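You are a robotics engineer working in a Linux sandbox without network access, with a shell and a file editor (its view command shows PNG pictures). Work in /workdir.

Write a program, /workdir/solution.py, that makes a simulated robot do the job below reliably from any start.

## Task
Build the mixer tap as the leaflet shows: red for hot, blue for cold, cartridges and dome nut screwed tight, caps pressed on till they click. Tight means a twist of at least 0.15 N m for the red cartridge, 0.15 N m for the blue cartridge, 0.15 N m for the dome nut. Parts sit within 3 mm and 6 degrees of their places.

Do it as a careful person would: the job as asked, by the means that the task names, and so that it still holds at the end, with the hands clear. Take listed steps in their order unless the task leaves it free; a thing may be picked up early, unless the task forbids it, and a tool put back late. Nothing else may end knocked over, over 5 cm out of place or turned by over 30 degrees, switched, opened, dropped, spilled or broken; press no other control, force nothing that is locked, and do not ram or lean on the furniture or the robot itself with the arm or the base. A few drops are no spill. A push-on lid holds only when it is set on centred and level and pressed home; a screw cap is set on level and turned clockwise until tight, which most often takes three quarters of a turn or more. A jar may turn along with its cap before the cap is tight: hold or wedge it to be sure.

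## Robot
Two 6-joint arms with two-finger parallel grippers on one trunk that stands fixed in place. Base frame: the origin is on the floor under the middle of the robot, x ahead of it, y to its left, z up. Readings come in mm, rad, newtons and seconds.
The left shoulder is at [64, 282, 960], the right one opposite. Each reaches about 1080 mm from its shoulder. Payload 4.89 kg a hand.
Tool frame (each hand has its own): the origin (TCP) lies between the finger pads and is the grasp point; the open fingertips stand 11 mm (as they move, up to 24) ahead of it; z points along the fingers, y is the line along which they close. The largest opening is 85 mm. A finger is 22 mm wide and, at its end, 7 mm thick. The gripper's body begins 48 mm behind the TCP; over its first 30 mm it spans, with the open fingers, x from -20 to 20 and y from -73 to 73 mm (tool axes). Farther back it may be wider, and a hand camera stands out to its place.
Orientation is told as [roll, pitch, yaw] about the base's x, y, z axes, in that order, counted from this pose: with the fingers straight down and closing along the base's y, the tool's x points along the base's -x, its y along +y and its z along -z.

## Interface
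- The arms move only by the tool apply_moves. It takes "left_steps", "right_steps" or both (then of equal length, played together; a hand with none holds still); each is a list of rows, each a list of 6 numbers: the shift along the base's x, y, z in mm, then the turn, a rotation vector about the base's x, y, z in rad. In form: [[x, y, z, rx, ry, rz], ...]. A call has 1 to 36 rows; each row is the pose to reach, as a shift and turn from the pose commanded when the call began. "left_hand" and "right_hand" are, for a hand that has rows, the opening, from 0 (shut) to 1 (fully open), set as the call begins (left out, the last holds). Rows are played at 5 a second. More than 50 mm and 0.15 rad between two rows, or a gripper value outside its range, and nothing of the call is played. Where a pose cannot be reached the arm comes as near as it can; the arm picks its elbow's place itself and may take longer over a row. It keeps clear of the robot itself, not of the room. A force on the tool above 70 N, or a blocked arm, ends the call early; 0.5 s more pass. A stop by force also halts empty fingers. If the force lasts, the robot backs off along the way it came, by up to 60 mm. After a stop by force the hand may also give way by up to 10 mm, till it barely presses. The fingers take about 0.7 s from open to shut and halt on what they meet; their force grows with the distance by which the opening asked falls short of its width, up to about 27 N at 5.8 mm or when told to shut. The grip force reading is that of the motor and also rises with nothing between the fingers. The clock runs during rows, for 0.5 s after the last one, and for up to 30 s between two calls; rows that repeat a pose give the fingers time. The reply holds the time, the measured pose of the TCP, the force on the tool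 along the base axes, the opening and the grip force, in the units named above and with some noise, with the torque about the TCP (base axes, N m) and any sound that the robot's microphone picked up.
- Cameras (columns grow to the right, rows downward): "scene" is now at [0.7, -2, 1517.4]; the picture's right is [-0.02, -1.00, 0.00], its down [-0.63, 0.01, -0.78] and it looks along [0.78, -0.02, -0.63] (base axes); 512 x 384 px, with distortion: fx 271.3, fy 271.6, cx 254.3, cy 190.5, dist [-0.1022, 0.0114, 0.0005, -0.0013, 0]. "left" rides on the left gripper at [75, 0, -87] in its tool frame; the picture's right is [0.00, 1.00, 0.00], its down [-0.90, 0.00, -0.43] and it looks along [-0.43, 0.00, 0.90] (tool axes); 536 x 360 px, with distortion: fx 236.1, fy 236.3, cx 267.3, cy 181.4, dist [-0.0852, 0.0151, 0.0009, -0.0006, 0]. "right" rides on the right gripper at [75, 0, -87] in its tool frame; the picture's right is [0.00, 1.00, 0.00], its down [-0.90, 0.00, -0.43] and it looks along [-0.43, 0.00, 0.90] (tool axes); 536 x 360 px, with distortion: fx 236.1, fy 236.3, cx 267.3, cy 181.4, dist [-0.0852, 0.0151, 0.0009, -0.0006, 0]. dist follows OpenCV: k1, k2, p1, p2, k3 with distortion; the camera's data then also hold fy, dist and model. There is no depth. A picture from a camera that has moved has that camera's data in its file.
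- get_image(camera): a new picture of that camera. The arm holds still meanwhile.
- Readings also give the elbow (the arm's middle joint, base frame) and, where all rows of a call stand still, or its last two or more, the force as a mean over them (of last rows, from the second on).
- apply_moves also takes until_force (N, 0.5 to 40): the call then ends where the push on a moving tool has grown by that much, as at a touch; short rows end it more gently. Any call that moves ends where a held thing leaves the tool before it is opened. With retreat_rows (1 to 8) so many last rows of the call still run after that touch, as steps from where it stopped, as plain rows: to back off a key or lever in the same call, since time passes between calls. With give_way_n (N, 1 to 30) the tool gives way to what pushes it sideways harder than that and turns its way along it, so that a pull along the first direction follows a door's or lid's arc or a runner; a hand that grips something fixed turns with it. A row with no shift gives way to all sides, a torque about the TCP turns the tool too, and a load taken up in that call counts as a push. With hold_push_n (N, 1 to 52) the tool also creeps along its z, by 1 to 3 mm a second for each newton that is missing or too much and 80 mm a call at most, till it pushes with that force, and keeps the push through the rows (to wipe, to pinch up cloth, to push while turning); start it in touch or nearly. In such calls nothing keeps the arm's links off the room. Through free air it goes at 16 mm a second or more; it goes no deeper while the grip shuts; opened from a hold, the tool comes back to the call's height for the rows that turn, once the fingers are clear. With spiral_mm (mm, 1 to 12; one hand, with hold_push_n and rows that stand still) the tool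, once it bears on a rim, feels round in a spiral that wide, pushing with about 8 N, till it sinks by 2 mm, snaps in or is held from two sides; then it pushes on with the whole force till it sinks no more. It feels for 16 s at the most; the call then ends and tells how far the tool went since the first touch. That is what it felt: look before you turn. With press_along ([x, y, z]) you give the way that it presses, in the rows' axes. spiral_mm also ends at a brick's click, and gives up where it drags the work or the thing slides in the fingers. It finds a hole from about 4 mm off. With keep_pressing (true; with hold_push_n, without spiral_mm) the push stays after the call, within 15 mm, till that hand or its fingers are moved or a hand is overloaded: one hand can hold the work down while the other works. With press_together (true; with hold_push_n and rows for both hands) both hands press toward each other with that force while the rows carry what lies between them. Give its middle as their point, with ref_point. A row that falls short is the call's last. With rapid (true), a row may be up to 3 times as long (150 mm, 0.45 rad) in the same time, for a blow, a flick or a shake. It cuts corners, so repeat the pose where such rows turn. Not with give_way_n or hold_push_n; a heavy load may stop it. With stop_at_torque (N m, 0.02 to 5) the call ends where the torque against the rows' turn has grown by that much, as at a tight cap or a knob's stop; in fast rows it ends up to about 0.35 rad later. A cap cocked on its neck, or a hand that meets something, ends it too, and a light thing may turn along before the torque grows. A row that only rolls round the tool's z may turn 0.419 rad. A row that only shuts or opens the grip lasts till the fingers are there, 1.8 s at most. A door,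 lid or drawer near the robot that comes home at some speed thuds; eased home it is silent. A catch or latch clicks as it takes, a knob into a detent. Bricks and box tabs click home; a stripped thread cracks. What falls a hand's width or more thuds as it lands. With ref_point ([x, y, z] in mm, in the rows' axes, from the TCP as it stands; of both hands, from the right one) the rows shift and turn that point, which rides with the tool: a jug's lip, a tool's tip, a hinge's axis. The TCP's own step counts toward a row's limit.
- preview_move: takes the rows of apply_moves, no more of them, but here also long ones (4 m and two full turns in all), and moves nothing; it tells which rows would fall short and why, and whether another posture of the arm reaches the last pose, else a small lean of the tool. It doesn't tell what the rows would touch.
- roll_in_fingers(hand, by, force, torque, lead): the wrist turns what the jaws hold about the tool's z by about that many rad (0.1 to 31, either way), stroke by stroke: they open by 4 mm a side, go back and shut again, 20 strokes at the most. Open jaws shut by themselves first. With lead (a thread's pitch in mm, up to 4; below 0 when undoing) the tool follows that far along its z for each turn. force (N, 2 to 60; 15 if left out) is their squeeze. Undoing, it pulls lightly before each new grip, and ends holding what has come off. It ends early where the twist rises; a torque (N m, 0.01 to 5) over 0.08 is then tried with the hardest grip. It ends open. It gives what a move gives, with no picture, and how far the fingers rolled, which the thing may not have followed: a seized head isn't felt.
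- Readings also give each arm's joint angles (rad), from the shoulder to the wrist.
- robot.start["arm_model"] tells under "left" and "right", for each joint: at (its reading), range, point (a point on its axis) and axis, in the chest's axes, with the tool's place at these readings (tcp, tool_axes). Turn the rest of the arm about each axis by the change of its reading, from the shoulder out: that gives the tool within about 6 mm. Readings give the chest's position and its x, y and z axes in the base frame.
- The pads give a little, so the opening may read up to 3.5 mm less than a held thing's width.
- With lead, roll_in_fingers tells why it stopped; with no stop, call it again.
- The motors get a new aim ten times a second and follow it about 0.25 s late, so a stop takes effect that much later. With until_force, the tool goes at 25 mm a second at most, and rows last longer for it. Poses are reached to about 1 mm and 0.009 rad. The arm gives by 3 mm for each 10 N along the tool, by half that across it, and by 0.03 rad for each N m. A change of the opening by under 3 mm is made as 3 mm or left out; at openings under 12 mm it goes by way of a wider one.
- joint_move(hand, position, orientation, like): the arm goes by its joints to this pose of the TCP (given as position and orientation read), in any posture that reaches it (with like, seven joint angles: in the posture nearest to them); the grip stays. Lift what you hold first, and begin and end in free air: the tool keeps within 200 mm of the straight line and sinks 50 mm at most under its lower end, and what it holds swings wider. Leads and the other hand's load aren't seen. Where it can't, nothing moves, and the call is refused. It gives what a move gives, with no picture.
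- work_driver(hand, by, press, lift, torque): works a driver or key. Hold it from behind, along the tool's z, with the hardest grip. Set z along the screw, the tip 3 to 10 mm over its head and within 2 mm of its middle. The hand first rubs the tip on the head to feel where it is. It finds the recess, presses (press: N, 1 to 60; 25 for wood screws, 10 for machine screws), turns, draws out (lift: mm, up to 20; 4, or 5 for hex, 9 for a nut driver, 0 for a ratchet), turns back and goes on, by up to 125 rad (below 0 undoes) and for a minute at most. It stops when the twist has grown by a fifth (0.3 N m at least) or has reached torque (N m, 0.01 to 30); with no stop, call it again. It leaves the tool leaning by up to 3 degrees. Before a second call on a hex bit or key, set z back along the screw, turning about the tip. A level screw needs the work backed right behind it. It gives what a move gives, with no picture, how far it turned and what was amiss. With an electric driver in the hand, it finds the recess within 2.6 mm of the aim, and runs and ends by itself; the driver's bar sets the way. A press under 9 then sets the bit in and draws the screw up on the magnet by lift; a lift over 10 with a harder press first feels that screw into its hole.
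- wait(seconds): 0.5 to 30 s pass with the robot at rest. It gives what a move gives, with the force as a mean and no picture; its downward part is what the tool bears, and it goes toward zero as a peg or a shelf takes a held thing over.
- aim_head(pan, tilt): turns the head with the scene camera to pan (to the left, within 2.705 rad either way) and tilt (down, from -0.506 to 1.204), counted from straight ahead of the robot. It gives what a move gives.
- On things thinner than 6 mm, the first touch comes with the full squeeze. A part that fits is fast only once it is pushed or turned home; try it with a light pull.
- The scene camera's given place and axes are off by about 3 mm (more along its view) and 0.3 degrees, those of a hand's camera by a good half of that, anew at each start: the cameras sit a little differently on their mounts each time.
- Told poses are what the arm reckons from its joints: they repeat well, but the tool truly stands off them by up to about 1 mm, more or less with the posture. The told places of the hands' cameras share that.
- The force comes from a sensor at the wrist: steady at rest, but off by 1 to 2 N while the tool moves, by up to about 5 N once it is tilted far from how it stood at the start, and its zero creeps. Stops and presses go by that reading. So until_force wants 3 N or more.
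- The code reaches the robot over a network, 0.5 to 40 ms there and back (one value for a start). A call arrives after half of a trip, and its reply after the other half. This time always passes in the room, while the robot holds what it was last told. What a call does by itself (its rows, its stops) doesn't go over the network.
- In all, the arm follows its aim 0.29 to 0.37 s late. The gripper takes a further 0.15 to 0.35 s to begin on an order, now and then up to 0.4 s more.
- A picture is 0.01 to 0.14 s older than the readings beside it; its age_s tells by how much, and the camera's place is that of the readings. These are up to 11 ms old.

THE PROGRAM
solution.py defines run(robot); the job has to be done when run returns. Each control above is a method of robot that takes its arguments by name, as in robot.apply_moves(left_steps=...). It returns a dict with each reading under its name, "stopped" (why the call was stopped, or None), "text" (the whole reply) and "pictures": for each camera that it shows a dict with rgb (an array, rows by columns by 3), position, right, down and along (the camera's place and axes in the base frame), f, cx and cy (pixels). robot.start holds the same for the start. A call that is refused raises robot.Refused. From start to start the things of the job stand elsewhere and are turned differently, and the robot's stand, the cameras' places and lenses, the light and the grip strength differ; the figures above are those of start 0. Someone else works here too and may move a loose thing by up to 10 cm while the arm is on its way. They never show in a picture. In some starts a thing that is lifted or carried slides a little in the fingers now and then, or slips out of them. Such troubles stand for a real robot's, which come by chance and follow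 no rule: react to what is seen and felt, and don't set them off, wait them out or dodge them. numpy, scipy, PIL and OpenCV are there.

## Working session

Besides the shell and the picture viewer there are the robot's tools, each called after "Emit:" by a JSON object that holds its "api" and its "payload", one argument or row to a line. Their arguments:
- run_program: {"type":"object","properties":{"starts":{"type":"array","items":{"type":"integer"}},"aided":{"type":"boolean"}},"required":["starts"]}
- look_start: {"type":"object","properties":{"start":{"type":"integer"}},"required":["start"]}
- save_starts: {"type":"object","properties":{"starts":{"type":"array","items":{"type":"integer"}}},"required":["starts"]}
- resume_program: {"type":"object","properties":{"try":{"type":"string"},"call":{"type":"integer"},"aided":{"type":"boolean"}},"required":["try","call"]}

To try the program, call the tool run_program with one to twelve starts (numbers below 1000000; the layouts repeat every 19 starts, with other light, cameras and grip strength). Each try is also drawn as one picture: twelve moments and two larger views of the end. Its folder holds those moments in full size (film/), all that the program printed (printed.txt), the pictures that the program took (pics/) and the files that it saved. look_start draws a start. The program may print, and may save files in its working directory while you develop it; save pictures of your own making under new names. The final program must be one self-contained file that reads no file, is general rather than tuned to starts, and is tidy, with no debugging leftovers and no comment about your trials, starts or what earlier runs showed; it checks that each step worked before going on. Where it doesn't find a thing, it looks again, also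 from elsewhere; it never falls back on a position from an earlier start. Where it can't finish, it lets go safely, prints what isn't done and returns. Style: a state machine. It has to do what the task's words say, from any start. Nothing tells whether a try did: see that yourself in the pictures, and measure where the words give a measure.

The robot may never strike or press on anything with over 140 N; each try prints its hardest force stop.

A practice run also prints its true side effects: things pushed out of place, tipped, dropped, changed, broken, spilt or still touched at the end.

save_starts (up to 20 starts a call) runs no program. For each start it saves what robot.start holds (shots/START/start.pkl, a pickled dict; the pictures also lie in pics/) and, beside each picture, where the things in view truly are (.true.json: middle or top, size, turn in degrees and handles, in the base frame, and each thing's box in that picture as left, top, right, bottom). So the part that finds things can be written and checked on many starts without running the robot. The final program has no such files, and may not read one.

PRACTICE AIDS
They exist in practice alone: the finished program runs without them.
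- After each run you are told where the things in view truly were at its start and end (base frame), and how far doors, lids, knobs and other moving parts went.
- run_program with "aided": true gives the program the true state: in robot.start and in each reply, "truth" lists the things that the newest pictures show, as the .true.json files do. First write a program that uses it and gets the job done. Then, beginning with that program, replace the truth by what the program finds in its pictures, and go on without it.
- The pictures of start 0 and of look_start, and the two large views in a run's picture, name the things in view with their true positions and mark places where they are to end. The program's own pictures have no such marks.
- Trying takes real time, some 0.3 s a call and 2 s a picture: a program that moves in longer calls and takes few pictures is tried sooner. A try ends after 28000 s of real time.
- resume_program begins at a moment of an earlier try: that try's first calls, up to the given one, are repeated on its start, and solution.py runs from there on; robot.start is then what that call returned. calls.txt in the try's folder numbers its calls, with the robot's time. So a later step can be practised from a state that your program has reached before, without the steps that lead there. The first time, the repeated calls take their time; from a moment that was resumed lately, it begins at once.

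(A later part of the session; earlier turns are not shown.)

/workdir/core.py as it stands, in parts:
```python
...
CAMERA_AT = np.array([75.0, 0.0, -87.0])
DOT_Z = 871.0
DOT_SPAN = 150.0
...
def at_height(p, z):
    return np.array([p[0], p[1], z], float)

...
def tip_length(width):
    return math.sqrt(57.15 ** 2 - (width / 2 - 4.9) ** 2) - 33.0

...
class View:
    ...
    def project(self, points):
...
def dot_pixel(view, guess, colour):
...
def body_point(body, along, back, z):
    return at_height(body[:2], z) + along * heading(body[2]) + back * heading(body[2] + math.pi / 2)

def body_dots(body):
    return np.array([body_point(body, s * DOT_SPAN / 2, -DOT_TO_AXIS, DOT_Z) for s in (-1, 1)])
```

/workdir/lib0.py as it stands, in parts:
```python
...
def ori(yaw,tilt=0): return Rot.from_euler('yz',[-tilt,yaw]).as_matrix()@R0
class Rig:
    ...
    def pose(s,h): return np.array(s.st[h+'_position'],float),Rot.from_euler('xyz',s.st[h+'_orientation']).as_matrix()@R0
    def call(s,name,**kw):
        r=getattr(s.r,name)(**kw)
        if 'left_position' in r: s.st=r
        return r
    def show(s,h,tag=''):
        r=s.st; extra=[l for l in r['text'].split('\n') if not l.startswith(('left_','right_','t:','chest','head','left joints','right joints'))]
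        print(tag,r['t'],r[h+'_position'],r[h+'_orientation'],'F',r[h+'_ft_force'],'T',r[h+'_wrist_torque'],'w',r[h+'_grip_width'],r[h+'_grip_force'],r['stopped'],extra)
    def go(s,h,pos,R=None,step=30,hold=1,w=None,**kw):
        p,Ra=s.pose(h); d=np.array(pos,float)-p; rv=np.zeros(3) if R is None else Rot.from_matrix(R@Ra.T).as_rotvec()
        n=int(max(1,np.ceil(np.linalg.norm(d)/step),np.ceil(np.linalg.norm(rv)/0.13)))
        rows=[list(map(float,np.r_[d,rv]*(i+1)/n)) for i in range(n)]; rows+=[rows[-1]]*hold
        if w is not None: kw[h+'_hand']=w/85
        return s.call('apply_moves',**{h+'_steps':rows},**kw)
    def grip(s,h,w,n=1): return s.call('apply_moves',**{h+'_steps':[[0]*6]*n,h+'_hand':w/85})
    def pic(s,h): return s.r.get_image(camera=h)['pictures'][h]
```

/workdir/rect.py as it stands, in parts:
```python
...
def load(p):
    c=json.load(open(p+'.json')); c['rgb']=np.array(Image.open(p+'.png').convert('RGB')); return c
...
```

Emit:
{"api": "run_program", "payload": {
  "starts": [8],
  "aided": true
}}

```text
start 8: the program ran to its end; ended at 122 s after 79 calls; force stops 0; side effects: mixer valve hot is still touched; picture: runs/006_start8/film.png
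truly, at the start (base frame, mm): mixer body middle [657.0, 3.0, 912.0], turned -2.0 degrees; rubber seal middle [619.0, -169.0, 868.0], turned 179.0 degrees; chrome cover middle [632.0, 351.0, 878.0], turned -179.0 degrees; tap handle middle [722.0, 353.0, 875.0], turned -179.0 degrees; glide ring middle [679.0, -175.0, 874.0], turned 179.0 degrees; rubber seal middle [618.0, -224.0, 868.0], turned 179.0 degrees; chrome cover middle [635.0, 191.0, 878.0], turned -179.0 degrees; tap handle middle [725.0, 193.0, 875.0], turned -179.0 degrees; glide ring middle [678.0, -245.0, 874.0], turned 179.0 degrees; swivel spout middle [738.0, -274.0, 899.0], turned 179.0 degrees; red cartridge middle [723.0, 273.0, 897.0], turned -179.0 degrees; red handle cap middle [617.0, -339.0, 870.0], turned 179.0 degrees; blue cartridge middle [633.0, 271.0, 897.0], turned -179.0 degrees; blue handle cap middle [618.0, -284.0, 870.0], turned 179.0 degrees; dome nut middle [678.0, -315.0, 875.0], turned 179.0 degrees; green tray middle [678.0, 272.0, 866.0], turned -89.0 degrees
truly, at the end (base frame, mm): mixer body middle [657.0, 2.0, 912.0], turned -2.0 degrees; chrome cover middle [632.0, 351.0, 878.0], turned -179.0 degrees; tap handle middle [722.0, 353.0, 875.0], turned -179.0 degrees; glide ring middle [679.0, -175.0, 874.0], turned 179.0 degrees; chrome cover middle [635.0, 191.0, 878.0], turned -179.0 degrees; tap handle middle [725.0, 193.0, 875.0], turned -179.0 degrees; glide ring middle [678.0, -245.0, 874.0], turned 179.0 degrees; swivel spout middle [738.0, -274.0, 899.0], turned 179.0 degrees; red cartridge middle [583.0, 40.0, 942.0], turned 133.0 degrees; red handle cap middle [617.0, -339.0, 870.0], turned 179.0 degrees; blue cartridge middle [633.0, 271.0, 897.0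], turned -179.0 degrees; blue handle cap middle [618.0, -284.0, 870.0], turned 179.0 degrees; dome nut middle [678.0, -315.0, 875.0], turned 179.0 degrees; green tray middle [678.0, 272.0, 866.0], turned -89.0 degrees; teal tray middle [683.0, -255.0, 881.0], turned -91.0 degrees; mixer tap leaflet middle [905.0, 30.0, 993.0], turned -90.0 degrees
truly, parts that move: kitchen scale tare button slides from 0 (shut) to 2 (open) mm: -0 at the start, -0 to -0 on the way, -0 at the end
2]
insert 60.3 [582.5, 41.3, 934.3] [-0.005, -0.005, 0.0] F [0.0, 1.1, 0.6] T [-0.16, 0.02, 0.02] w 14.0 35.5 stopped in row 11 (right hand): the force on the tool changed by as much as was asked; the commanded pose now lies on the row's line, as far along as the tool got ["stopped in row 11 (right hand): the force on the tool changed by as much as was asked; the commanded pose now lies on the row's line, as far along as the tool got"]
err [-0.01 -0.18]
open 61.6 [582.6, 41.2, 934.3] [-0.005, -0.005, 0.0] F [0.3, 1.3, -0.3] T [-0.18, 0.03, 0.02] w 32.7 0.0 None []
down 74.5 [618.0, -224.0, 891.3] [0.0, -0.005, -0.004] F [0.3, 0.6, -0.7] T [-0.08, 0.02, 0.0] w 38.9 0.1 None []
grip 76.0 [618.0, -224.0, 891.6] [0.0, -0.006, 0.005] F [-0.2, 0.6, 0.3] T [-0.11, -0.03, 0.0] w 14.0 35.7 None []
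off [ 0.   0.  23.6]
lift 79.4 [617.9, -224.2, 1012.0] [0.0, 0.004, -0.004] F [0.2, 0.3, -0.5] T [-0.02, 0.03, -0.02] w 14.0 36.1 None []
body 2 [ 6.58034e+02  3.87380e+01 -3.90000e-02] [-0.04  0.04  0.05 -0.07]
err [-0.18  0.05]
insert 89.5 [732.9, 36.1, 934.0] [0.0, -0.002, 0.001] F [-0.3, 0.3, 0.0] T [-0.03, -0.06, 0.01] w 14.0 35.3 stopped in row 11 (right hand): the force on the tool changed by as much as was asked; the commanded pose now lies on the row's line, as far along as the tool got ["stopped in row 11 (right hand): the force on the tool changed by as much as was asked; the commanded pose now lies on the row's line, as far along as the tool got"]
err [-0.08  0.25]
open 91.0 [732.9, 36.1, 934.0] [0.0, -0.002, 0.001] F [-0.2, 0.2, -0.4] T [-0.03, -0.05, 0.0] w 32.7 0.1 None []
down 107.4 [723.0, 273.0, 897.6] [0.004, 0.0, 0.522] F [0.3, 0.4, 0.7] T [-0.08, 0.04, 0.02] w 46.4 0.1 None []
grip 108.7 [722.9, 273.1, 897.7] [0.004, 0.0, 0.529] F [0.0, 1.0, 1.1] T [-0.12, 0.07, 0.01] w 25.9 36.3 None []
off [-0.  -0.1  0.7]
lift 111.9 [722.8, 273.0, 1011.7] [0.002, -0.004, 0.52] F [0.8, 0.5, -0.9] T [-0.07, 0.12, 0.02] w 25.9 35.7 None []
body 2 [ 6.5912e+02  3.7214e+01 -3.3000e-02] [ 0.02 -0.02 -0.02  0.04]
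err [0.18 0.12]
insert 121.5 [584.1, 40.1, 941.9] [0.0, 0.004, -0.3] F [-0.1, 0.3, 0.3] T [-0.03, -0.01, 0.02] w 25.9 35.7 stopped in row 7 (left hand): the force on the tool changed by as much as was asked; the commanded pose now lies on the row's line, as far along as the tool got ["stopped in row 7 (left hand): the force on the tool changed by as much as was asked; the commanded pose now lies on the row's line, as far along as the tool got"]
err [-0.02  0.42]
```

```bash
cd /workdir; cut -c1-150 runs/006_start8/printed.txt | head -12; P=runs/006_start8/pics; ls $P | grep png | tr '\n' ' '; F=($(ls $P/*right.png)); G=($(ls $P/*left.png)); python3 - ${F[7]} ${F[9]} ${F[10]} ${F[11]} ${F[16]} ${F[17]} ${F[18]} ${G[7]} ${G[9]} ${G[10]} <<'E'
import sys; from mos import mos
mos(sys.argv[1:],'/tmp/a.png',5,1.7,crop=(160,60,376,340))
E
```

```text
right 7 [-1.1600e+00  8.7000e-01  1.5700e+00  1.4300e+00 -1.6000e+00 -6.6000e-01
  6.5799e+02  3.8630e+01 -4.0000e-02] 0.09
left 7 [-6.6000e-01 -1.0000e-01  1.5000e-01 -5.3700e+00  9.2000e-01  5.8000e-01
  6.5925e+02  3.7420e+01 -3.0000e-02] 0.07
down 45.8 [618.3, -169.2, 891.3] [0.0, 0.0, 0.0] F [-0.1, -0.6, 0.6] T [0.1, -0.03, 0.01] w 38.9 0.1 None []
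grip 47.3 [618.3, -169.1, 891.6] [0.0, 0.0, 0.0] F [0.1, 0.3, 1.2] T [0.0, 0.0, 0.01] w 14.0 36.2 None []
off [-0.7  0.1 23.6]
lift 50.7 [619.0, -168.9, 1012.1] [0.0, 0.0, 0.0] F [-0.6, 1.1, 0.0] T [-0.16, -0.09, -0.01] w 14.0 36.5 None []
body 2 [ 6.58151e+02  3.85480e+01 -3.90000e-02] [-0.06  0.07  0.08 -0.11]
err [-0.11  0.02]
insert 60.3 [582.5, 41.3, 934.3] [-0.005, -0.005, 0.0] F [0.0, 1.1, 0.6] T [-0.16, 0.02, 0.02] w 14.0 35.5 stopped in row 11 (right hand): the force o
err [-0.01 -0.18]
000_left.png 000_right.png 000_scene.png 004_right.png 006_right.png 009_right.png 011_right.png 015_left.png 018_left.png 020_left.png 023_left.png 028_right.png 030_right.png 036_right.png 039_right.png 042_right.png 047_right.png 050_right.png 053_right.png 056_right.png 062_right.png 064_right.png 068_right.png 073_right.png 076_right.png 081_left.png 083_left.png 089_left.png 092_left.png 095_left.png 098_left.png 
```

View /tmp/a.png

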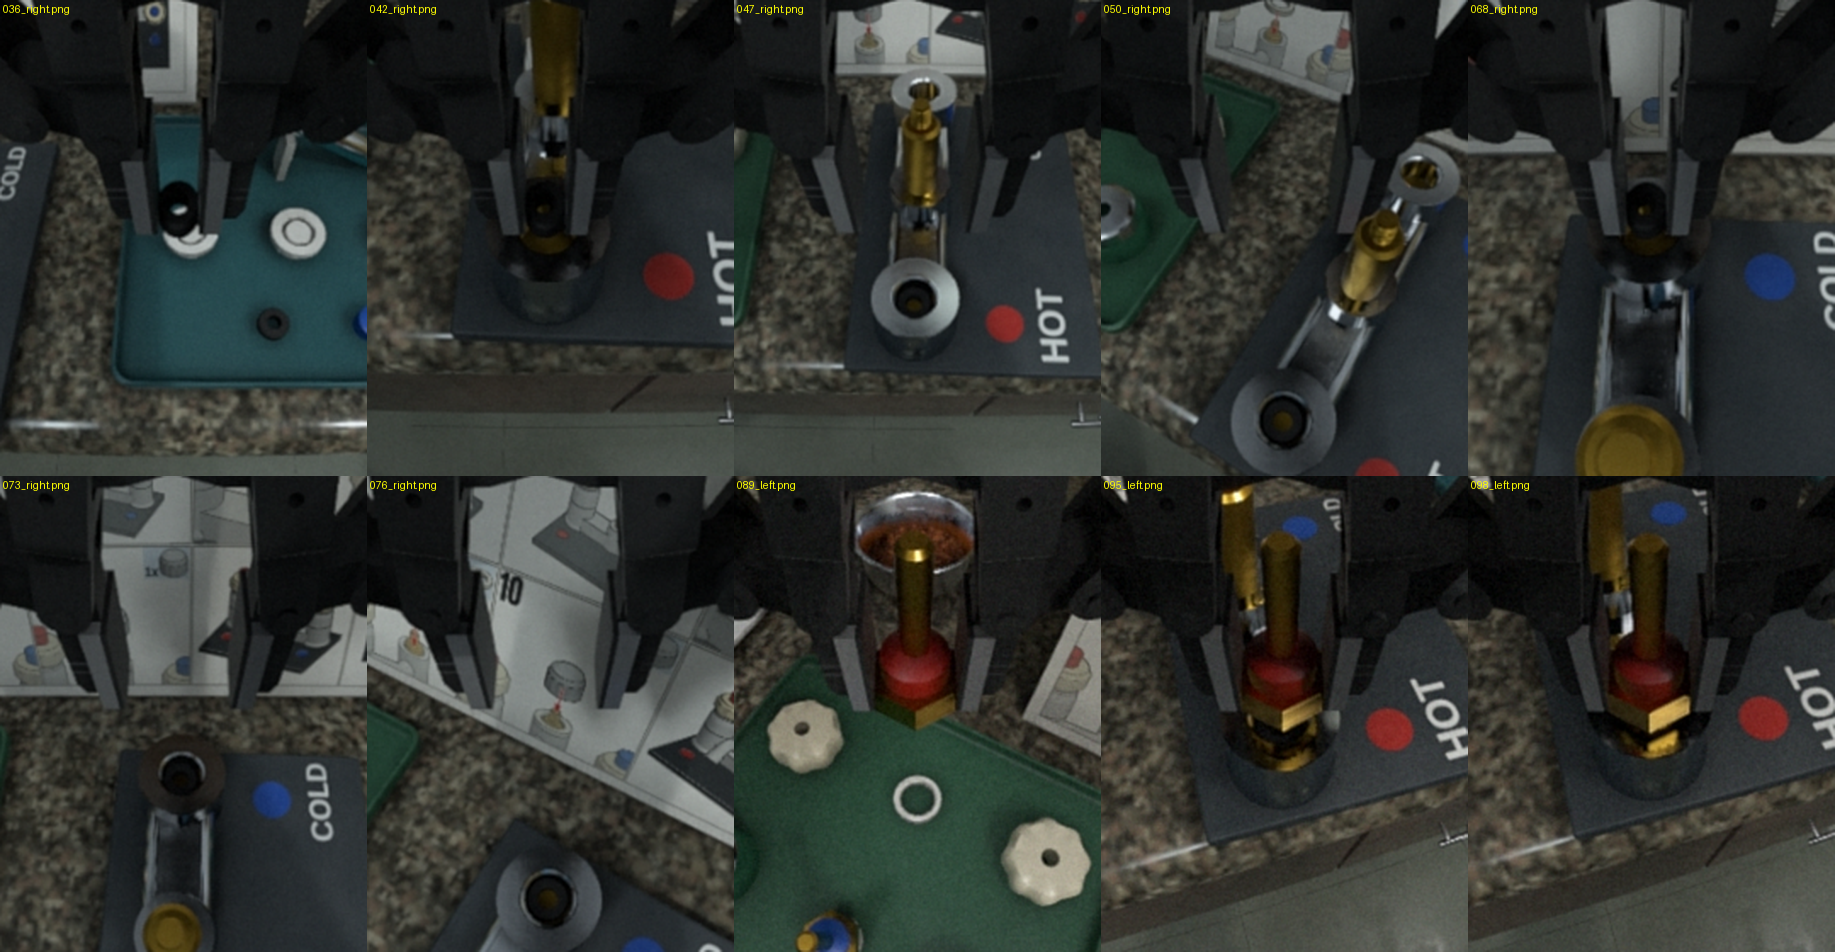

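```bash
cd /workdir; sed -i "s/if not l.startswith((/if not l.startswith(('stopped',/; s/r\['stopped'\],extra/(r['stopped'] or '')[:60],extra/" lib0.py; cat lib0.py core.py > solution.py; cat >> solution.py <<'E'
def run(robot):
    g=Rig(robot); h='left'
    g.show(h,'start')
    g.call('apply_moves',left_steps=[[0]*6]*3,hold_push_n=8); g.show(h,'push')
    for k in range(14):
        g.call('apply_moves',left_steps=[[0,0,0,0,0,-0.13*i] for i in range(1,5)]+[[0,0,0,0,0,-0.52]],hold_push_n=8,stop_at_torque=0.3); g.show(h,'turn')
        if g.st['stopped']: break
        if k%2==1:
            z=g.pose(h)[0][2]
            g.grip(h,40); g.show(h,'open')
            g.call('apply_moves',left_steps=[[0,0,0,0,0,1.047*i/3] for i in range(1,4)])
            g.grip(h,0); g.show(h,'shut')
    g.pic(h)
    g.call('wait',seconds=1); g.show(h,'wait')
E
```

```text
(no output)
```

Emit:
{"api": "resume_program", "payload": {
  "try": "runs/006_start8",
  "call": 79,
  "aided": true
}}

```text
start 8: the program ran to its end; ended at 170 s after 30 calls; force stops 0; side effects: mixer body is still touched; mixer valve hot is still touched; picture: runs/007_start8/film.png
truly, at the start (base frame, mm): mixer body middle [657.0, 3.0, 912.0], turned -2.0 degrees; rubber seal middle [619.0, -169.0, 868.0], turned 179.0 degrees; chrome cover middle [632.0, 351.0, 878.0], turned -179.0 degrees; tap handle middle [722.0, 353.0, 875.0], turned -179.0 degrees; glide ring middle [679.0, -175.0, 874.0], turned 179.0 degrees; rubber seal middle [618.0, -224.0, 868.0], turned 179.0 degrees; chrome cover middle [635.0, 191.0, 878.0], turned -179.0 degrees; tap handle middle [725.0, 193.0, 875.0], turned -179.0 degrees; glide ring middle [678.0, -245.0, 874.0], turned 179.0 degrees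; swivel spout middle [738.0, -274.0, 899.0], turned 179.0 degrees; red cartridge middle [723.0, 273.0, 897.0], turned -179.0 degrees; red handle cap middle [617.0, -339.0, 870.0], turned 179.0 degrees; blue cartridge middle [633.0, 271.0, 897.0], turned -179.0 degrees; blue handle cap middle [618.0, -284.0, 870.0], turned 179.0 degrees; dome nut middle [678.0, -315.0, 875.0], turned 179.0 degrees; green tray middle [678.0, 272.0, 866.0], turned -89.0 degrees
truly, at the end (base frame, mm): mixer body middle [657.0, 2.0, 912.0], turned -2.0 degrees; chrome cover middle [632.0, 351.0, 878.0], turned -179.0 degrees; tap handle middle [722.0, 353.0, 875.0], turned -179.0 degrees; glide ring middle [679.0, -175.0, 874.0], turned 179.0 degrees; rubber seal middle [733.0, 36.0, 898.0], turned 178.0 degrees; chrome cover middle [635.0, 191.0, 878.0], turned -179.0 degrees; tap handle middle [725.0, 193.0, 875.0], turned -179.0 degrees; glide ring middle [678.0, -245.0, 874.0], turned 179.0 degrees; swivel spout middle [738.0, -274.0, 899.0], turned 179.0 degrees; red cartridge middle [583.0, 40.0, 939.0], turned 140.0 degrees; red handle cap middle [617.0, -339.0, 870.0], turned 179.0 degrees; blue cartridge middle [633.0, 271.0, 897.0], turned -179.0 degrees; blue handle cap middle [618.0, -284.0, 870.0], turned 179.0 degrees; dome nut middle [678.0, -315.0, 875.0], turned 179.0 degrees; green tray middle [678.0, 272.0, 866.0], turned -89.0 degrees; teal tray middle [683.0, -255.0, 881.0], turned -91.0 degrees
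truly, parts that move: kitchen scale tare button slides from 0 (shut) to 2 (open) mm: -0 at the start, -0 to -0 on the way, -0 at the end
0.01] w 25.9 35.8  []
turn 126.2 [583.7, 40.0, 941.2] [0.0, 0.0, -1.332] F [-5.7, 5.5, 7.2] T [-0.09, 0.01, 0.05] w 25.9 35.9  []
open 127.9 [583.7, 40.0, 941.2] [0.002, 0.0, -1.332] F [0.4, 0.7, 1.1] T [-0.1, 0.03, 0.02] w 40.0 0.0  []
shut 130.7 [584.5, 39.9, 938.0] [0.002, 0.0, -0.293] F [1.1, 0.9, 0.8] T [-0.08, 0.12, 0.01] w 25.9 35.6  []
turn 132.4 [584.2, 39.6, 937.9] [0.002, 0.0, -0.806] F [-0.1, 0.4, 6.4] T [0.08, 0.17, 0.04] w 25.9 36.1  []
turn 134.1 [584.0, 39.5, 937.8] [0.002, 0.0, -1.33] F [-3.8, 1.1, 6.9] T [-0.02, 0.12, 0.04] w 25.9 36.1  []
open 135.8 [584.0, 39.5, 937.8] [0.002, 0.0, -1.33] F [0.3, 0.4, 0.2] T [-0.07, 0.03, 0.01] w 40.0 0.1  []
shut 138.5 [584.8, 39.7, 934.0] [0.003, 0.0, -0.284] F [-0.1, 1.8, 1.6] T [-0.02, -0.13, 0.03] w 25.9 35.8  []
turn 140.2 [584.5, 39.2, 933.9] [0.004, 0.0, -0.803] F [-1.3, 1.5, 7.3] T [-0.04, 0.02, 0.04] w 25.9 36.0  []
turn 141.9 [583.8, 38.9, 933.6] [0.004, -0.002, -1.325] F [0.1, -1.2, 6.4] T [-0.01, 0.19, 0.03] w 25.9 35.5  []
open 143.6 [583.8, 38.9, 933.7] [0.004, 0.0, -1.325] F [0.2, 0.7, 1.0] T [-0.1, 0.01, 0.01] w 40.0 0.0  []
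shut 146.2 [584.6, 39.8, 933.3] [0.004, -0.005, -0.272] F [1.4, 2.5, 7.2] T [-0.13, 0.11, -0.01] w 25.9 36.5  []
turn 148.7 [584.4, 39.3, 933.2] [0.002, -0.003, -0.787] F [-0.3, 1.2, 7.9] T [-0.01, 0.11, 0.11] w 25.9 35.7  []
turn 150.8 [584.1, 39.0, 933.4] [0.0, -0.004, -1.304] F [-3.1, -0.9, 7.4] T [-0.12, 0.02, 0.18] w 25.9 35.0  []
open 152.5 [584.1, 38.9, 933.4] [0.0, -0.002, -1.304] F [0.0, 0.6, -0.4] T [-0.09, -0.01, 0.0] w 39.7 0.1  []
shut 156.1 [584.8, 39.9, 933.3] [0.002, -0.002, -0.267] F [0.3, 2.4, 8.7] T [-0.06, 0.19, 0.04] w 25.9 35.3  []
turn 158.2 [584.6, 39.0, 933.4] [0.0, -0.002, -0.782] F [-0.4, 1.1, 9.1] T [-0.06, 0.16, 0.08] w 25.9 35.6  []
turn 160.3 [584.0, 38.7, 933.2] [0.0, -0.002, -1.3] F [-0.1, -1.9, 8.4] T [-0.04, 0.11, 0.19] w 25.9 36.1  []
open 162.0 [584.0, 38.7, 933.1] [0.0, 0.0, -1.3] F [0.5, 0.3, 1.1] T [-0.07, 0.05, 0.02] w 40.0 0.0  []
shut 164.8 [585.2, 39.6, 933.5] [0.004, 0.0, -0.255] F [0.3, 1.8, 9.8] T [0.06, -0.02, 0.02] w 25.9 35.8  []
turn 166.9 [585.0, 39.0, 933.2] [0.002, -0.002, -0.773] F [-0.8, -2.1, 7.4] T [-0.04, 0.0, 0.08] w 25.9 36.0  []
turn 168.9 [584.2, 38.5, 933.4] [0.0, -0.001, -1.225] F [1.3, -0.2, 1.4] T [0.04, 0.01, -0.17] w 25.9 35.6 stopped in row 5 (left hand): the torque grew by the amount  []
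wait 170.5 [584.2, 38.5, 933.4] [0.0, -0.001, -1.222] F [0.7, 0.3, 0.4] T [-0.01, 0.0, -0.09] w 25.9 35.5  []
```

```bash
cd /workdir; cat lib0.py core.py > solution.py; cat >> solution.py <<'E'
def run(robot):
    g=Rig(robot); h='left'
    g.show(h,'start')
    for k in range(7):
        g.call('roll_in_fingers',hand=h,by=3.14,force=30,torque=0.3,lead=1.5); g.show(h,'roll'); print({k:v for k,v in g.st.items() if not k.startswith(('left','right','chest','head','text','pictures','truth'))})
        g.pic(h); print([(t['centre'],t['yaw']) for t in g.st.get('truth',[]) if t['name']=='red cartridge'])
        r=robot.get_image(camera='scene'); print([(t['centre'],t['yaw'],t['foot_top_z']) for t in r.get('truth',[]) if t['name'] in('red cartridge','mixer body')])
E
```

```text
(no output)
```

Emit:
{"api": "resume_program", "payload": {
  "try": "runs/006_start8",
  "call": 79,
  "aided": true
}}

```text
start 8: the program ran to its end; ended at 252 s after 21 calls; force stops 0; side effects: none; picture: runs/008_start8/film.png
truly, at the start (base frame, mm): mixer body middle [657.0, 3.0, 912.0], turned -2.0 degrees; rubber seal middle [619.0, -169.0, 868.0], turned 179.0 degrees; chrome cover middle [632.0, 351.0, 878.0], turned -179.0 degrees; tap handle middle [722.0, 353.0, 875.0], turned -179.0 degrees; glide ring middle [679.0, -175.0, 874.0], turned 179.0 degrees; rubber seal middle [618.0, -224.0, 868.0], turned 179.0 degrees; chrome cover middle [635.0, 191.0, 878.0], turned -179.0 degrees; tap handle middle [725.0, 193.0, 875.0], turned -179.0 degrees; glide ring middle [678.0, -245.0, 874.0], turned 179.0 degrees; swivel spout middle [738.0, -274.0, 899.0], turned 179.0 degrees; red cartridge middle [723.0, 273.0, 897.0], turned -179.0 degrees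; red handle cap middle [617.0, -339.0, 870.0], turned 179.0 degrees; blue cartridge middle [633.0, 271.0, 897.0], turned -179.0 degrees; blue handle cap middle [618.0, -284.0, 870.0], turned 179.0 degrees; dome nut middle [678.0, -315.0, 875.0], turned 179.0 degrees; green tray middle [678.0, 272.0, 866.0], turned -89.0 degrees
truly, at the end (base frame, mm): mixer body middle [657.0, 2.0, 912.0], turned -2.0 degrees; chrome cover middle [632.0, 351.0, 878.0], turned -179.0 degrees; tap handle middle [722.0, 353.0, 875.0], turned -179.0 degrees; glide ring middle [679.0, -175.0, 874.0], turned 179.0 degrees; rubber seal middle [733.0, 36.0, 898.0], turned 178.0 degrees; chrome cover middle [635.0, 191.0, 878.0], turned -179.0 degrees; tap handle middle [725.0, 193.0, 875.0], turned -179.0 degrees; glide ring middle [678.0, -245.0, 874.0], turned 179.0 degrees; swivel spout middle [738.0, -274.0, 899.0], turned 179.0 degrees; red cartridge middle [583.0, 40.0, 936.0], turned -27.0 degrees; red handle cap middle [617.0, -339.0, 870.0], turned 179.0 degrees; blue cartridge middle [633.0, 271.0, 897.0], turned -179.0 degrees; blue handle cap middle [618.0, -284.0, 870.0], turned 179.0 degrees; dome nut middle [678.0, -315.0, 875.0], turned 179.0 degrees; green tray middle [678.0, 272.0, 866.0], turned -89.0 degrees; teal tray middle [683.0, -255.0, 881.0], turned -91.0 degrees
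en']
roll 139.9 [583.9, 39.9, 941.9] [-0.002, -0.004, -0.291] F [-0.2, -0.3, 0.5] T [0.04, -0.05, 0.0] w 39.2 0.1  ['fingers rolled: 3.142', 'strokes: 3']
{'stopped': None, 't': 139.9, 'fingers rolled': 3.142, 'strokes': 3}
[([583.0, 40.0, 940.0], -47.0)]
[([657.0, 2.0, 912.0], -2.0, [860.0, 965.0]), ([583.0, 40.0, 940.0], -47.0, [907.0, 973.0])]
roll 158.5 [583.4, 40.0, 941.3] [0.0, -0.01, -0.295] F [-0.2, 0.1, 0.3] T [-0.03, -0.05, 0.02] w 39.2 0.1  ['fingers rolled: 3.142', 'strokes: 3']
{'stopped': None, 't': 158.5, 'fingers rolled': 3.142, 'strokes': 3}
[([583.0, 40.0, 939.0], 133.0)]
[([657.0, 2.0, 912.0], -2.0, [860.0, 965.0]), ([583.0, 40.0, 939.0], 133.0, [907.0, 972.0])]
roll 177.4 [583.7, 40.1, 940.4] [-0.005, -0.018, -0.299] F [0.2, 0.9, 1.1] T [-0.13, 0.01, -0.01] w 39.2 0.1  ['fingers rolled: 3.142', 'strokes: 3']
{'stopped': None, 't': 177.4, 'fingers rolled': 3.142, 'strokes': 3}
[([583.0, 40.0, 939.0], -47.0)]
[([657.0, 2.0, 912.0], -2.0, [860.0, 965.0]), ([583.0, 40.0, 939.0], -47.0, [906.0, 971.0])]
roll 196.3 [583.6, 40.0, 939.7] [-0.003, -0.028, -0.302] F [0.7, 0.3, 1.7] T [-0.03, 0.09, 0.02] w 39.2 0.0  ['fingers rolled: 3.142', 'strokes: 3']
{'stopped': None, 't': 196.3, 'fingers rolled': 3.142, 'strokes': 3}
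[([583.0, 40.0, 938.0], 133.0)]
[([657.0, 2.0, 912.0], -2.0, [860.0, 965.0]), ([583.0, 40.0, 938.0], 133.0, [905.0, 970.0])]
roll 215.2 [583.2, 39.9, 939.1] [0.003, -0.028, -0.305] F [0.7, 0.7, 1.1] T [-0.1, 0.07, 0.02] w 39.2 0.0  ['fingers rolled: 3.142', 'strokes: 3']
{'stopped': None, 't': 215.2, 'fingers rolled': 3.142, 'strokes': 3}
[([583.0, 40.0, 937.0], -47.0)]
[([657.0, 2.0, 912.0], -2.0, [860.0, 965.0]), ([583.0, 40.0, 937.0], -47.0, [904.0, 970.0])]
roll 233.8 [583.1, 39.8, 938.6] [0.01, -0.031, -0.304] F [0.3, 0.0, 0.2] T [-0.01, 0.03, 0.01] w 39.2 0.1  ['fingers rolled: 3.142', 'strokes: 3']
{'stopped': None, 't': 233.8, 'fingers rolled': 3.142, 'strokes': 3}
[([583.0, 40.0, 936.0], 133.0)]
[([657.0, 2.0, 912.0], -2.0, [860.0, 965.0]), ([583.0, 40.0, 936.0], 133.0, [904.0, 969.0])]
roll 251.5 [583.2, 40.7, 937.8] [0.037, 0.015, -2.049] F [-0.2, 0.0, 0.8] T [0.0, -0.03, 0.01] w 39.2 0.2 the twist at the wrist rose to the torque asked for ['fingers rolled: 1.833', 'strokes: 3']
{'stopped': 'the twist at the wrist rose to the torque asked for', 't': 251.5, 'fingers rolled': 1.833, 'strokes': 3}
[([583.0, 40.0, 936.0], -27.0)]
[([657.0, 2.0, 912.0], -2.0, [860.0, 965.0]), ([583.0, 40.0, 936.0], -27.0, [903.0, 968.0])]
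```

```bash
cd /workdir; cut -c1-420 runs/008_start8/printed.txt | grep -v '^\[\]' | head -12
```

```text
start 121.5 [584.2, 40.2, 942.4] [0.002, 0.003, -0.301] F [0.3, 0.7, 0.5] T [-0.06, 0.03, 0.02] w 25.9 35.4  ['taken']
roll 139.9 [583.9, 39.9, 941.9] [-0.002, -0.004, -0.291] F [-0.2, -0.3, 0.5] T [0.04, -0.05, 0.0] w 39.2 0.1  ['fingers rolled: 3.142', 'strokes: 3']
{'stopped': None, 't': 139.9, 'fingers rolled': 3.142, 'strokes': 3}
[([583.0, 40.0, 940.0], -47.0)]
[([657.0, 2.0, 912.0], -2.0, [860.0, 965.0]), ([583.0, 40.0, 940.0], -47.0, [907.0, 973.0])]
roll 158.5 [583.4, 40.0, 941.3] [0.0, -0.01, -0.295] F [-0.2, 0.1, 0.3] T [-0.03, -0.05, 0.02] w 39.2 0.1  ['fingers rolled: 3.142', 'strokes: 3']
{'stopped': None, 't': 158.5, 'fingers rolled': 3.142, 'strokes': 3}
[([583.0, 40.0, 939.0], 133.0)]
[([657.0, 2.0, 912.0], -2.0, [860.0, 965.0]), ([583.0, 40.0, 939.0], 133.0, [907.0, 972.0])]
roll 177.4 [583.7, 40.1, 940.4] [-0.005, -0.018, -0.299] F [0.2, 0.9, 1.1] T [-0.13, 0.01, -0.01] w 39.2 0.1  ['fingers rolled: 3.142', 'strokes: 3']
{'stopped': None, 't': 177.4, 'fingers rolled': 3.142, 'strokes': 3}
[([583.0, 40.0, 939.0], -47.0)]
```

```bash
cd /workdir; tail -8 runs/008_start8/calls.txt; cat > exp_head.py <<'E'
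def run(robot):
    g=Rig(robot); T={}
    for c in ('scene','left','right'):
      for t in TR[c]:
        if not any(np.allclose(q,t['centre']) for q in T.get(t['name'],[])): T.setdefault(t['name'],[]).append(np.array(t['centre'],float))
    home={'left':[550,380,1080],'right':[550,-380,1080]}
    body=np.array([658.5,37.5,-.035])
    mount={'right':np.array([-1.16,.87,1.57-1.3,1.43,-1.6,-.66]),'left':np.array([-.66,-.1,.15-1.3,-5.37,.92,.58])}
    for h in mount: mount[h][1]+=.6
    def seen(v): return [(k,uv) for k,c in enumerate(('red','blue')) for uv in [dot_pixel(v,body_dots(body)[k],c)] if uv is not None]
    def find(h):
        nonlocal body
        R=ori(0.6); g.go(h,at_height(body_dots(body).mean(0),1020)-45*R[:,0],R,hold=2); v=View(g.pic(h),mount[h]); o=seen(v)
        s=least_squares(lambda x:np.concatenate([v.project(body_dots(x)[k])-uv for k,uv in o]),body); body=s.x; print('body',len(o),body.round(3),s.fun.round(2))
    def pick(h,p,ztip,w,yaw):
        R=ori(yaw); e=tip_length(w)
        g.go(h,at_height(p,1020),R,w=w+20); g.go(h,at_height(p,max(ztip+e+50,960))-60*R[:,0],R); g.pic(h)
        g.go(h,at_height(p,ztip+e+50),R); g.pic(h)
        g.go(h,at_height(p,ztip+e),R,step=10,until_force=5); g.show(h,'down')
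        g.grip(h,0); g.show(h,'grip'); off=R.T@(p-g.pose(h)[0]); print('off',off.round(1))
        g.go(h,at_height(p,ztip+e+25),R,step=8); g.go(h,at_height(p,1020),R); g.show(h,'lift'); g.pic(h)
        return off[0],e
    def place(h,u,xo,zhover,zend,yaw,f=4):
        find(h); R=ori(yaw); p=body_point(body,u,0,0)-xo*R[:,0]
        g.go(h,at_height(p,1020),R); g.go(h,at_height(p,zhover),R,step=10)
        for i in range(3):
            err=g.pose(h)[0][:2]-p[:2]
            if np.abs(err).max()<.45: break
            g.go(h,at_height(p,zhover),R,hold=0)
        print('err',(g.pose(h)[0][:2]-p[:2]).round(2)); g.pic(h)
        n=min(36,int((zhover-zend)/1.5)+1)
        g.call('apply_moves',**{h+'_steps':[[0,0,(zend-zhover)*(i+1)/n,0,0,0] for i in range(n)]},until_force=f); g.show(h,'insert'); print('err',(g.pose(h)[0][:2]-p[:2]).round(2))
    def leave(h,w):
        g.grip(h,w+14); g.show(h,'open'); g.go(h,at_height(g.pose(h)[0],1020),step=15); g.pic(h); tr()
    def tr(): print([(t['name'],t['centre'],t['yaw'],t['tilt'],t['foot_top_z']) for t in robot.get_image(camera='scene').get('truth',[]) if t['centre'][2]>897.5])
    def push(h,f,**kw):
        g.call('apply_moves',**{h+'_steps':[[0]*6]*4},hold_push_n=f,**kw); g.show(h,'push%d'%f)
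E
sed -i 's/DOT_Z = 871.0/DOT_Z = 872.4/' core.py
python3 - <<'E' > tr8.py
import json
print('TR=',{c:[{k:t[k] for k in('name','centre')} for t in json.load(open(f'shots/8/pics/000_{c}.true.json'))['things']] for c in('scene','left','right')})
E
cat lib0.py core.py tr8.py exp_head.py > solution.py; cat >> solution.py <<'E'
    h='left'; p=g.pose(h)[0]
    g.go(h,p,ori(0.75)); g.grip(h,0); g.show(h,'shut')
    for k in range(40):
        g.call('apply_moves',left_steps=[[0,0,0,0,0,-0.08]]+[[0,0,0,0,0,-0.08]]*2); print(g.st['left_orientation'][2],g.st['left_wrist_torque'][2],g.st['left_ft_force'],g.st['left_grip_width'],g.st['stopped'])
        if g.st['left_wrist_torque'][2]>.35: break
    g.show(h,'end')
    leave(h,26)
    xo,e=pick(h,T['chrome cover'][0],870,42,0); place(h,-75,xo,970+6+e,905+6+e,0); leave(h,42)
    xo,e=pick(h,T['tap handle'][0],869,44,0); place(h,-75,xo,971+5+e,930+5+e,0); push(h,10); push(h,20); leave(h,44)
    g.go(h,home[h],ori(0)); h='right'
    xo,e=pick(h,T['red handle cap'][0],868,19,0); place(h,-75,xo,972+4+e,955+4+e,0); g.pic(h); tr(); push(h,6); push(h,12); push(h,18); push(h,25); leave(h,19)
E
```

```text
93 215.2 s get_image
94 215.2 s get_image
95 233.8 s roll_in_fingers
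96 233.8 s get_image
97 233.8 s get_image
98 251.5 s roll_in_fingers
99 251.6 s get_image
100 251.6 s get_image
```

Emit:
{"api": "resume_program", "payload": {
  "try": "runs/008_start8",
  "call": 97,
  "aided": true
}}

```text
start 8: the program ran to its end; ended at 391 s after 113 calls; force stops 0; side effects: none; picture: runs/009_start8/film.png
truly, at the start (base frame, mm): mixer body middle [657.0, 3.0, 912.0], turned -2.0 degrees; rubber seal middle [619.0, -169.0, 868.0], turned 179.0 degrees; chrome cover middle [632.0, 351.0, 878.0], turned -179.0 degrees; tap handle middle [722.0, 353.0, 875.0], turned -179.0 degrees; glide ring middle [679.0, -175.0, 874.0], turned 179.0 degrees; rubber seal middle [618.0, -224.0, 868.0], turned 179.0 degrees; chrome cover middle [635.0, 191.0, 878.0], turned -179.0 degrees; tap handle middle [725.0, 193.0, 875.0], turned -179.0 degrees; glide ring middle [678.0, -245.0, 874.0], turned 179.0 degrees; swivel spout middle [738.0, -274.0, 899.0], turned 179.0 degrees; red cartridge middle [723.0, 273.0, 897.0], turned -179.0 degrees; red handle cap middle [617.0, -339.0, 870.0], turned 179.0 degrees; blue cartridge middle [633.0, 271.0, 897.0], turned -179.0 degrees; blue handle cap middle [618.0, -284.0, 870.0], turned 179.0 degrees; dome nut middle [678.0, -315.0, 875.0], turned 179.0 degrees; green tray middle [678.0, 272.0, 866.0], turned -89.0 degrees
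truly, at the end (base frame, mm): mixer body middle [657.0, 2.0, 912.0], turned -2.0 degrees; chrome cover middle [583.0, 39.0, 924.0], turned -179.0 degrees; tap handle middle [583.0, 40.0, 949.0], turned 179.0 degrees; glide ring middle [679.0, -175.0, 874.0], turned 179.0 degrees; rubber seal middle [733.0, 36.0, 898.0], turned 178.0 degrees; chrome cover middle [635.0, 191.0, 878.0], turned -179.0 degrees; tap handle middle [725.0, 193.0, 875.0], turned -179.0 degrees; glide ring middle [678.0, -245.0, 874.0], turned 179.0 degrees; swivel spout middle [738.0, -274.0, 899.0], turned 179.0 degrees; red cartridge middle [583.0, 40.0, 936.0], turned -27.0 degrees; red handle cap middle [583.0, 40.0, 967.0], turned 179.0 degrees; blue cartridge middle [633.0, 271.0, 897.0], turned -179.0 degrees; blue handle cap middle [618.0, -284.0, 870.0], turned 179.0 degrees; dome nut middle [678.0, -315.0, 875.0], turned 179.0 degrees; green tray middle [678.0, 272.0, 866.0], turned -89.0 degrees; kitchen scale middle [700.0, 530.0, 869.0], turned -90.0 degrees
truly, parts that move: kitchen scale tare button slides from 0 (shut) to 2 (open) mm: -0 at the start, -0 to -0 on the way, -0 at the end; kettle switch turns from 0 (shut) to 14 (open) degrees: 0 at the start, 0 to 0 on the way, 0 at the end
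12.0], -2.0, 0, [860.0, 965.0]), ('chrome cover', [583.0, 39.0, 924.0], -179.0, 0, [910.0, 938.0]), ('tap handle', [583.0, 40.0, 949.0], 179.0, 0, [938.0, 960.0]), ('rubber seal', [733.0, 36.0, 898.0], 178.0, 0, [894.0, 902.0]), ('swivel spout', [738.0, -274.0, 899.0], 179.0, 0, [863.0, 934.0]), ('red cartridge', [583.0, 40.0, 936.0], -27.0, 0, [903.0, 968.0])]
down 366.2 [616.9, -338.2, 892.3] [0.0, 0.0, 0.002] F [-0.8, 0.9, 0.2] T [-0.11, -0.12, 0.01] w 38.9 0.1  []
grip 367.7 [616.9, -338.2, 892.2] [0.0, 0.002, 0.002] F [-0.8, 1.0, 0.1] T [-0.13, -0.11, 0.01] w 19.2 35.8  []
off [-0.1 -0.8 22.2]
lift 371.1 [617.4, -339.2, 1020.0] [0.0, 0.0, 0.002] F [0.3, 0.5, -0.5] T [-0.06, 0.05, -0.01] w 18.9 35.8  []
body 2 [ 6.57947e+02  3.76670e+01 -3.10000e-02] [-0.02  0.02  0.03 -0.04]
err [ 0.12 -0.31]
insert 380.9 [582.8, 39.6, 989.7] [0.0, -0.005, 0.0] F [-0.7, 0.8, 1.5] T [-0.07, -0.03, -0.01] w 18.9 35.6 stopped in row 11 (right hand): the force on the tool change []
err [-0.08 -0.41]
[('mixer body', [657.0, 2.0, 912.0], -2.0, 0, [860.0, 965.0]), ('chrome cover', [583.0, 39.0, 924.0], -179.0, 0, [910.0, 938.0]), ('tap handle', [583.0, 40.0, 949.0], 179.0, 0, [938.0, 960.0]), ('rubber seal', [733.0, 36.0, 898.0], 178.0, 0, [894.0, 902.0]), ('swivel spout', [738.0, -274.0, 899.0], 179.0, 0, [863.0, 934.0]), ('red cartridge', [583.0, 40.0, 936.0], -27.0, 0, [903.0, 968.0]), ('red handle cap', [583.0, 40.0, 969.0], 179.0, 2, [962.0, 975.0])]
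push6 382.4 [582.8, 39.7, 989.6] [0.0, -0.007, 0.0] F [-0.4, 0.2, 4.9] T [-0.04, 0.05, 0.0] w 18.9 35.7  []
push12 383.9 [582.8, 39.8, 989.4] [0.002, -0.009, 0.0] F [-1.3, -0.5, 10.8] T [-0.05, 0.03, 0.0] w 18.9 36.1  []
push18 385.4 [582.7, 39.6, 988.3] [0.002, -0.007, 0.0] F [-4.6, -1.7, 17.2] T [-0.11, 0.17, -0.03] w 18.9 35.6  ['heard: snap']
push25 386.9 [582.7, 39.5, 988.1] [0.002, -0.009, 0.0] F [-5.0, -2.1, 24.5] T [-0.17, 0.2, -0.01] w 18.9 35.8  []
open 389.1 [582.8, 39.6, 988.1] [-0.004, -0.007, 0.002] F [-0.2, 0.9, 0.6] T [-0.12, -0.01, -0.01] w 32.7 0.2  []
[('mixer body', [657.0, 2.0, 912.0], -2.0, 0, [860.0, 965.0]), ('chrome cover', [583.0, 39.0, 924.0], -179.0, 0, [910.0, 938.0]), ('tap handle', [583.0, 40.0, 949.0], 179.0, 0, [938.0, 960.0]), ('rubber seal', [733.0, 36.0, 898.0], 178.0, 0, [894.0, 902.0]), ('swivel spout', [738.0, -274.0, 899.0], 179.0, 0, [863.0, 934.0]), ('red cartridge', [583.0, 40.0, 936.0], -27.0, 0, [903.0, 968.0]), ('red handle cap', [583.0, 40.0, 967.0], 179.0, 0, [961.0, 974.0])]
```

```bash
cd /workdir; cut -c1-330 runs/009_start8/printed.txt | grep -v '^\[\]' | grep -v '^down\|^off\|^lift'
```

```text
shut 238.0 [583.1, 39.5, 938.3] [0.0, -0.004, 0.749] F [0.8, 1.0, 0.9] T [-0.16, 0.08, 0.02] w 25.9 36.1  []
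0.67 0.06 [0.2, 0.4, 0.4] 25.9 None
0.59 0.02 [-0.1, 0.6, -0.1] 25.9 None
0.506 0.03 [0.8, -0.1, 0.6] 25.9 None
0.433 0.0 [0.2, 0.8, 0.9] 25.9 None
0.352 0.03 [0.1, 0.5, 0.1] 25.9 None
0.27 0.01 [0.4, 0.9, 1.0] 25.9 None
0.19 0.04 [0.1, 0.7, 0.3] 25.9 None
0.108 0.01 [-0.5, 0.5, 1.0] 25.9 None
0.028 0.01 [0.7, 0.3, 1.2] 25.9 None
-0.051 0.02 [0.3, 0.9, 0.6] 25.9 None
-0.129 0.02 [0.6, 0.9, 1.0] 25.9 None
-0.21 0.0 [0.7, 0.4, 0.2] 25.9 None
-0.29 0.01 [0.8, 0.8, 1.0] 25.9 None
-0.369 0.03 [0.9, 0.9, 0.2] 25.9 None
-0.45 0.04 [0.5, 0.4, 1.3] 25.9 None
-0.531 0.03 [0.3, -0.1, 0.4] 25.9 None
-0.607 0.03 [1.1, 0.2, 0.7] 25.9 None
-0.689 0.02 [0.9, 0.3, 0.8] 25.9 None
-0.771 0.03 [0.7, 0.5, 0.8] 25.9 None
-0.849 0.05 [0.6, 0.7, 0.7] 25.9 None
-0.932 0.02 [1.0, 1.0, 1.2] 25.9 None
-1.009 0.02 [0.6, 0.7, 1.1] 25.9 None
-1.09 0.02 [0.3, 1.0, 1.1] 25.9 None
-1.166 0.02 [0.8, 0.4, 1.0] 25.9 None
-1.246 0.0 [0.3, 0.5, -2.5] 25.9 None
-1.325 0.03 [-0.4, 3.8, -1.7] 25.9 None
-1.408 0.02 [-0.6, 4.7, -2.1] 25.9 None
-1.49 0.03 [-0.5, 3.9, -2.4] 25.9 None
-1.571 0.07 [-0.5, 4.1, -1.5] 25.9 None
-1.651 0.09 [-0.1, 4.0, -1.5] 25.9 None
-1.726 0.15 [-1.0, 3.8, -2.6] 25.9 None
-1.803 0.21 [0.5, 0.0, -2.2] 25.9 None
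-1.88 0.27 [-0.6, 0.2, -2.5] 25.9 None
-1.962 0.27 [-0.2, -0.1, -2.5] 25.9 None
-2.037 0.44 [0.4, -0.1, -3.2] 25.9 None
end 284.3 [584.2, 40.4, 937.6] [-0.002, -0.003, -2.037] F [0.4, -0.1, -3.2] T [-0.01, 0.09, 0.44] w 25.9 35.7  []
open 286.5 [583.1, 40.0, 937.9] [0.002, -0.004, -2.051] F [0.4, 0.4, 0.7] T [-0.06, 0.04, -0.01] w 40.0 0.1  []
[('mixer body', [657.0, 2.0, 912.0], -2.0, 0, [860.0, 965.0]), ('rubber seal', [733.0, 36.0, 898.0], 178.0, 0, [894.0, 902.0]), ('swivel spout', [738.0, -274.0, 899.0], 179.0, 0, [863.0, 934.0]), ('red cartridge', [583.0, 40.0, 936.0], -27.0, 0, [903.0, 968.0])]
grip 300.9 [631.7, 350.8, 892.2] [-0.002, 0.002, -0.003] F [0.2, 0.5, 0.5] T [-0.06, 0.03, 0.01] w 43.2 35.9  []
body 2 [ 6.59063e+02  3.67350e+01 -2.90000e-02] [-0.03  0.03  0.03 -0.05]
err [-0.29 -0.08]
insert 319.1 [583.3, 39.0, 938.2] [0.003, 0.002, 0.005] F [1.0, 0.5, 1.6] T [-0.06, 0.12, 0.01] w 43.2 35.5 stopped in row 36 (left hand): the force on the tool changed []
err [-0.49  0.12]
open 320.4 [583.3, 39.0, 938.2] [0.003, 0.002, 0.005] F [0.7, 0.6, 1.0] T [-0.1, 0.08, 0.01] w 55.9 0.0  []
[('mixer body', [657.0, 2.0, 912.0], -2.0, 0, [860.0, 965.0]), ('chrome cover', [583.0, 39.0, 924.0], -179.0, 0, [910.0, 938.0]), ('rubber seal', [733.0, 36.0, 898.0], 178.0, 0, [894.0, 902.0]), ('swivel spout', [738.0, -274.0, 899.0], 179.0, 0, [863.0, 934.0]), ('red cartridge', [583.0, 40.0, 936.0], -27.0, 0, [903.0, 968.0])]
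grip 334.2 [721.9, 352.9, 891.1] [0.0, 0.003, 0.002] F [0.3, 0.9, 1.1] T [-0.12, 0.0, 0.0] w 45.9 36.0  []
body 2 [ 6.58923e+02  3.67110e+01 -2.90000e-02] [-0.02  0.02  0.02 -0.04]
err [0.55 0.03]
insert 349.1 [584.1, 39.2, 992.2] [-0.005, 0.004, -0.005] F [-0.5, 1.2, 1.0] T [-0.02, 0.07, 0.0] w 45.9 35.8 stopped in row 7 (left hand): the force on the tool changed  []
err [0.25 0.33]
push10 350.6 [583.9, 39.6, 985.5] [-0.005, 0.005, -0.007] F [-2.4, 1.5, 2.2] T [-0.02, 0.07, 0.02] w 45.9 35.5  []
push20 352.1 [583.5, 39.4, 969.8] [-0.003, 0.003, -0.005] F [-2.0, 3.2, 1.8] T [-0.02, 0.02, 0.02] w 45.9 35.5  []
open 353.4 [584.5, 39.4, 969.8] [-0.003, 0.003, -0.005] F [0.3, 0.5, 1.3] T [-0.08, 0.02, 0.01] w 58.1 0.0  []
[('mixer body', [657.0, 2.0, 912.0], -2.0, 0, [860.0, 965.0]), ('chrome cover', [583.0, 39.0, 924.0], -179.0, 0, [910.0, 938.0]), ('tap handle', [583.0, 40.0, 949.0], 179.0, 0, [938.0, 960.0]), ('rubber seal', [733.0, 36.0, 898.0], 178.0, 0, [894.0, 902.0]), ('swivel spout', [738.0, -274.0, 899.0], 179.0, 0, [863.0, 934.0]), ('r
grip 367.7 [616.9, -338.2, 892.2] [0.0, 0.002, 0.002] F [-0.8, 1.0, 0.1] T [-0.13, -0.11, 0.01] w 19.2 35.8  []
body 2 [ 6.57947e+02  3.76670e+01 -3.10000e-02] [-0.02  0.02  0.03 -0.04]
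err [ 0.12 -0.31]
insert 380.9 [582.8, 39.6, 989.7] [0.0, -0.005, 0.0] F [-0.7, 0.8, 1.5] T [-0.07, -0.03, -0.01] w 18.9 35.6 stopped in row 11 (right hand): the force on the tool change []
err [-0.08 -0.41]
[('mixer body', [657.0, 2.0, 912.0], -2.0, 0, [860.0, 965.0]), ('chrome cover', [583.0, 39.0, 924.0], -179.0, 0, [910.0, 938.0]), ('tap handle', [583.0, 40.0, 949.0], 179.0, 0, [938.0, 960.0]), ('rubber seal', [733.0, 36.0, 898.0], 178.0, 0, [894.0, 902.0]), ('swivel spout', [738.0, -274.0, 899.0], 179.0, 0, [863.0, 934.0]), ('r
push6 382.4 [582.8, 39.7, 989.6] [0.0, -0.007, 0.0] F [-0.4, 0.2, 4.9] T [-0.04, 0.05, 0.0] w 18.9 35.7  []
push12 383.9 [582.8, 39.8, 989.4] [0.002, -0.009, 0.0] F [-1.3, -0.5, 10.8] T [-0.05, 0.03, 0.0] w 18.9 36.1  []
push18 385.4 [582.7, 39.6, 988.3] [0.002, -0.007, 0.0] F [-4.6, -1.7, 17.2] T [-0.11, 0.17, -0.03] w 18.9 35.6  ['heard: snap']
push25 386.9 [582.7, 39.5, 988.1] [0.002, -0.009, 0.0] F [-5.0, -2.1, 24.5] T [-0.17, 0.2, -0.01] w 18.9 35.8  []
open 389.1 [582.8, 39.6, 988.1] [-0.004, -0.007, 0.002] F [-0.2, 0.9, 0.6] T [-0.12, -0.01, -0.01] w 32.7 0.2  []
[('mixer body', [657.0, 2.0, 912.0], -2.0, 0, [860.0, 965.0]), ('chrome cover', [583.0, 39.0, 924.0], -179.0, 0, [910.0, 938.0]), ('tap handle', [583.0, 40.0, 949.0], 179.0, 0, [938.0, 960.0]), ('rubber seal', [733.0, 36.0, 898.0], 178.0, 0, [894.0, 902.0]), ('swivel spout', [738.0, -274.0, 899.0], 179.0, 0, [863.0, 934.0]), ('r
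```

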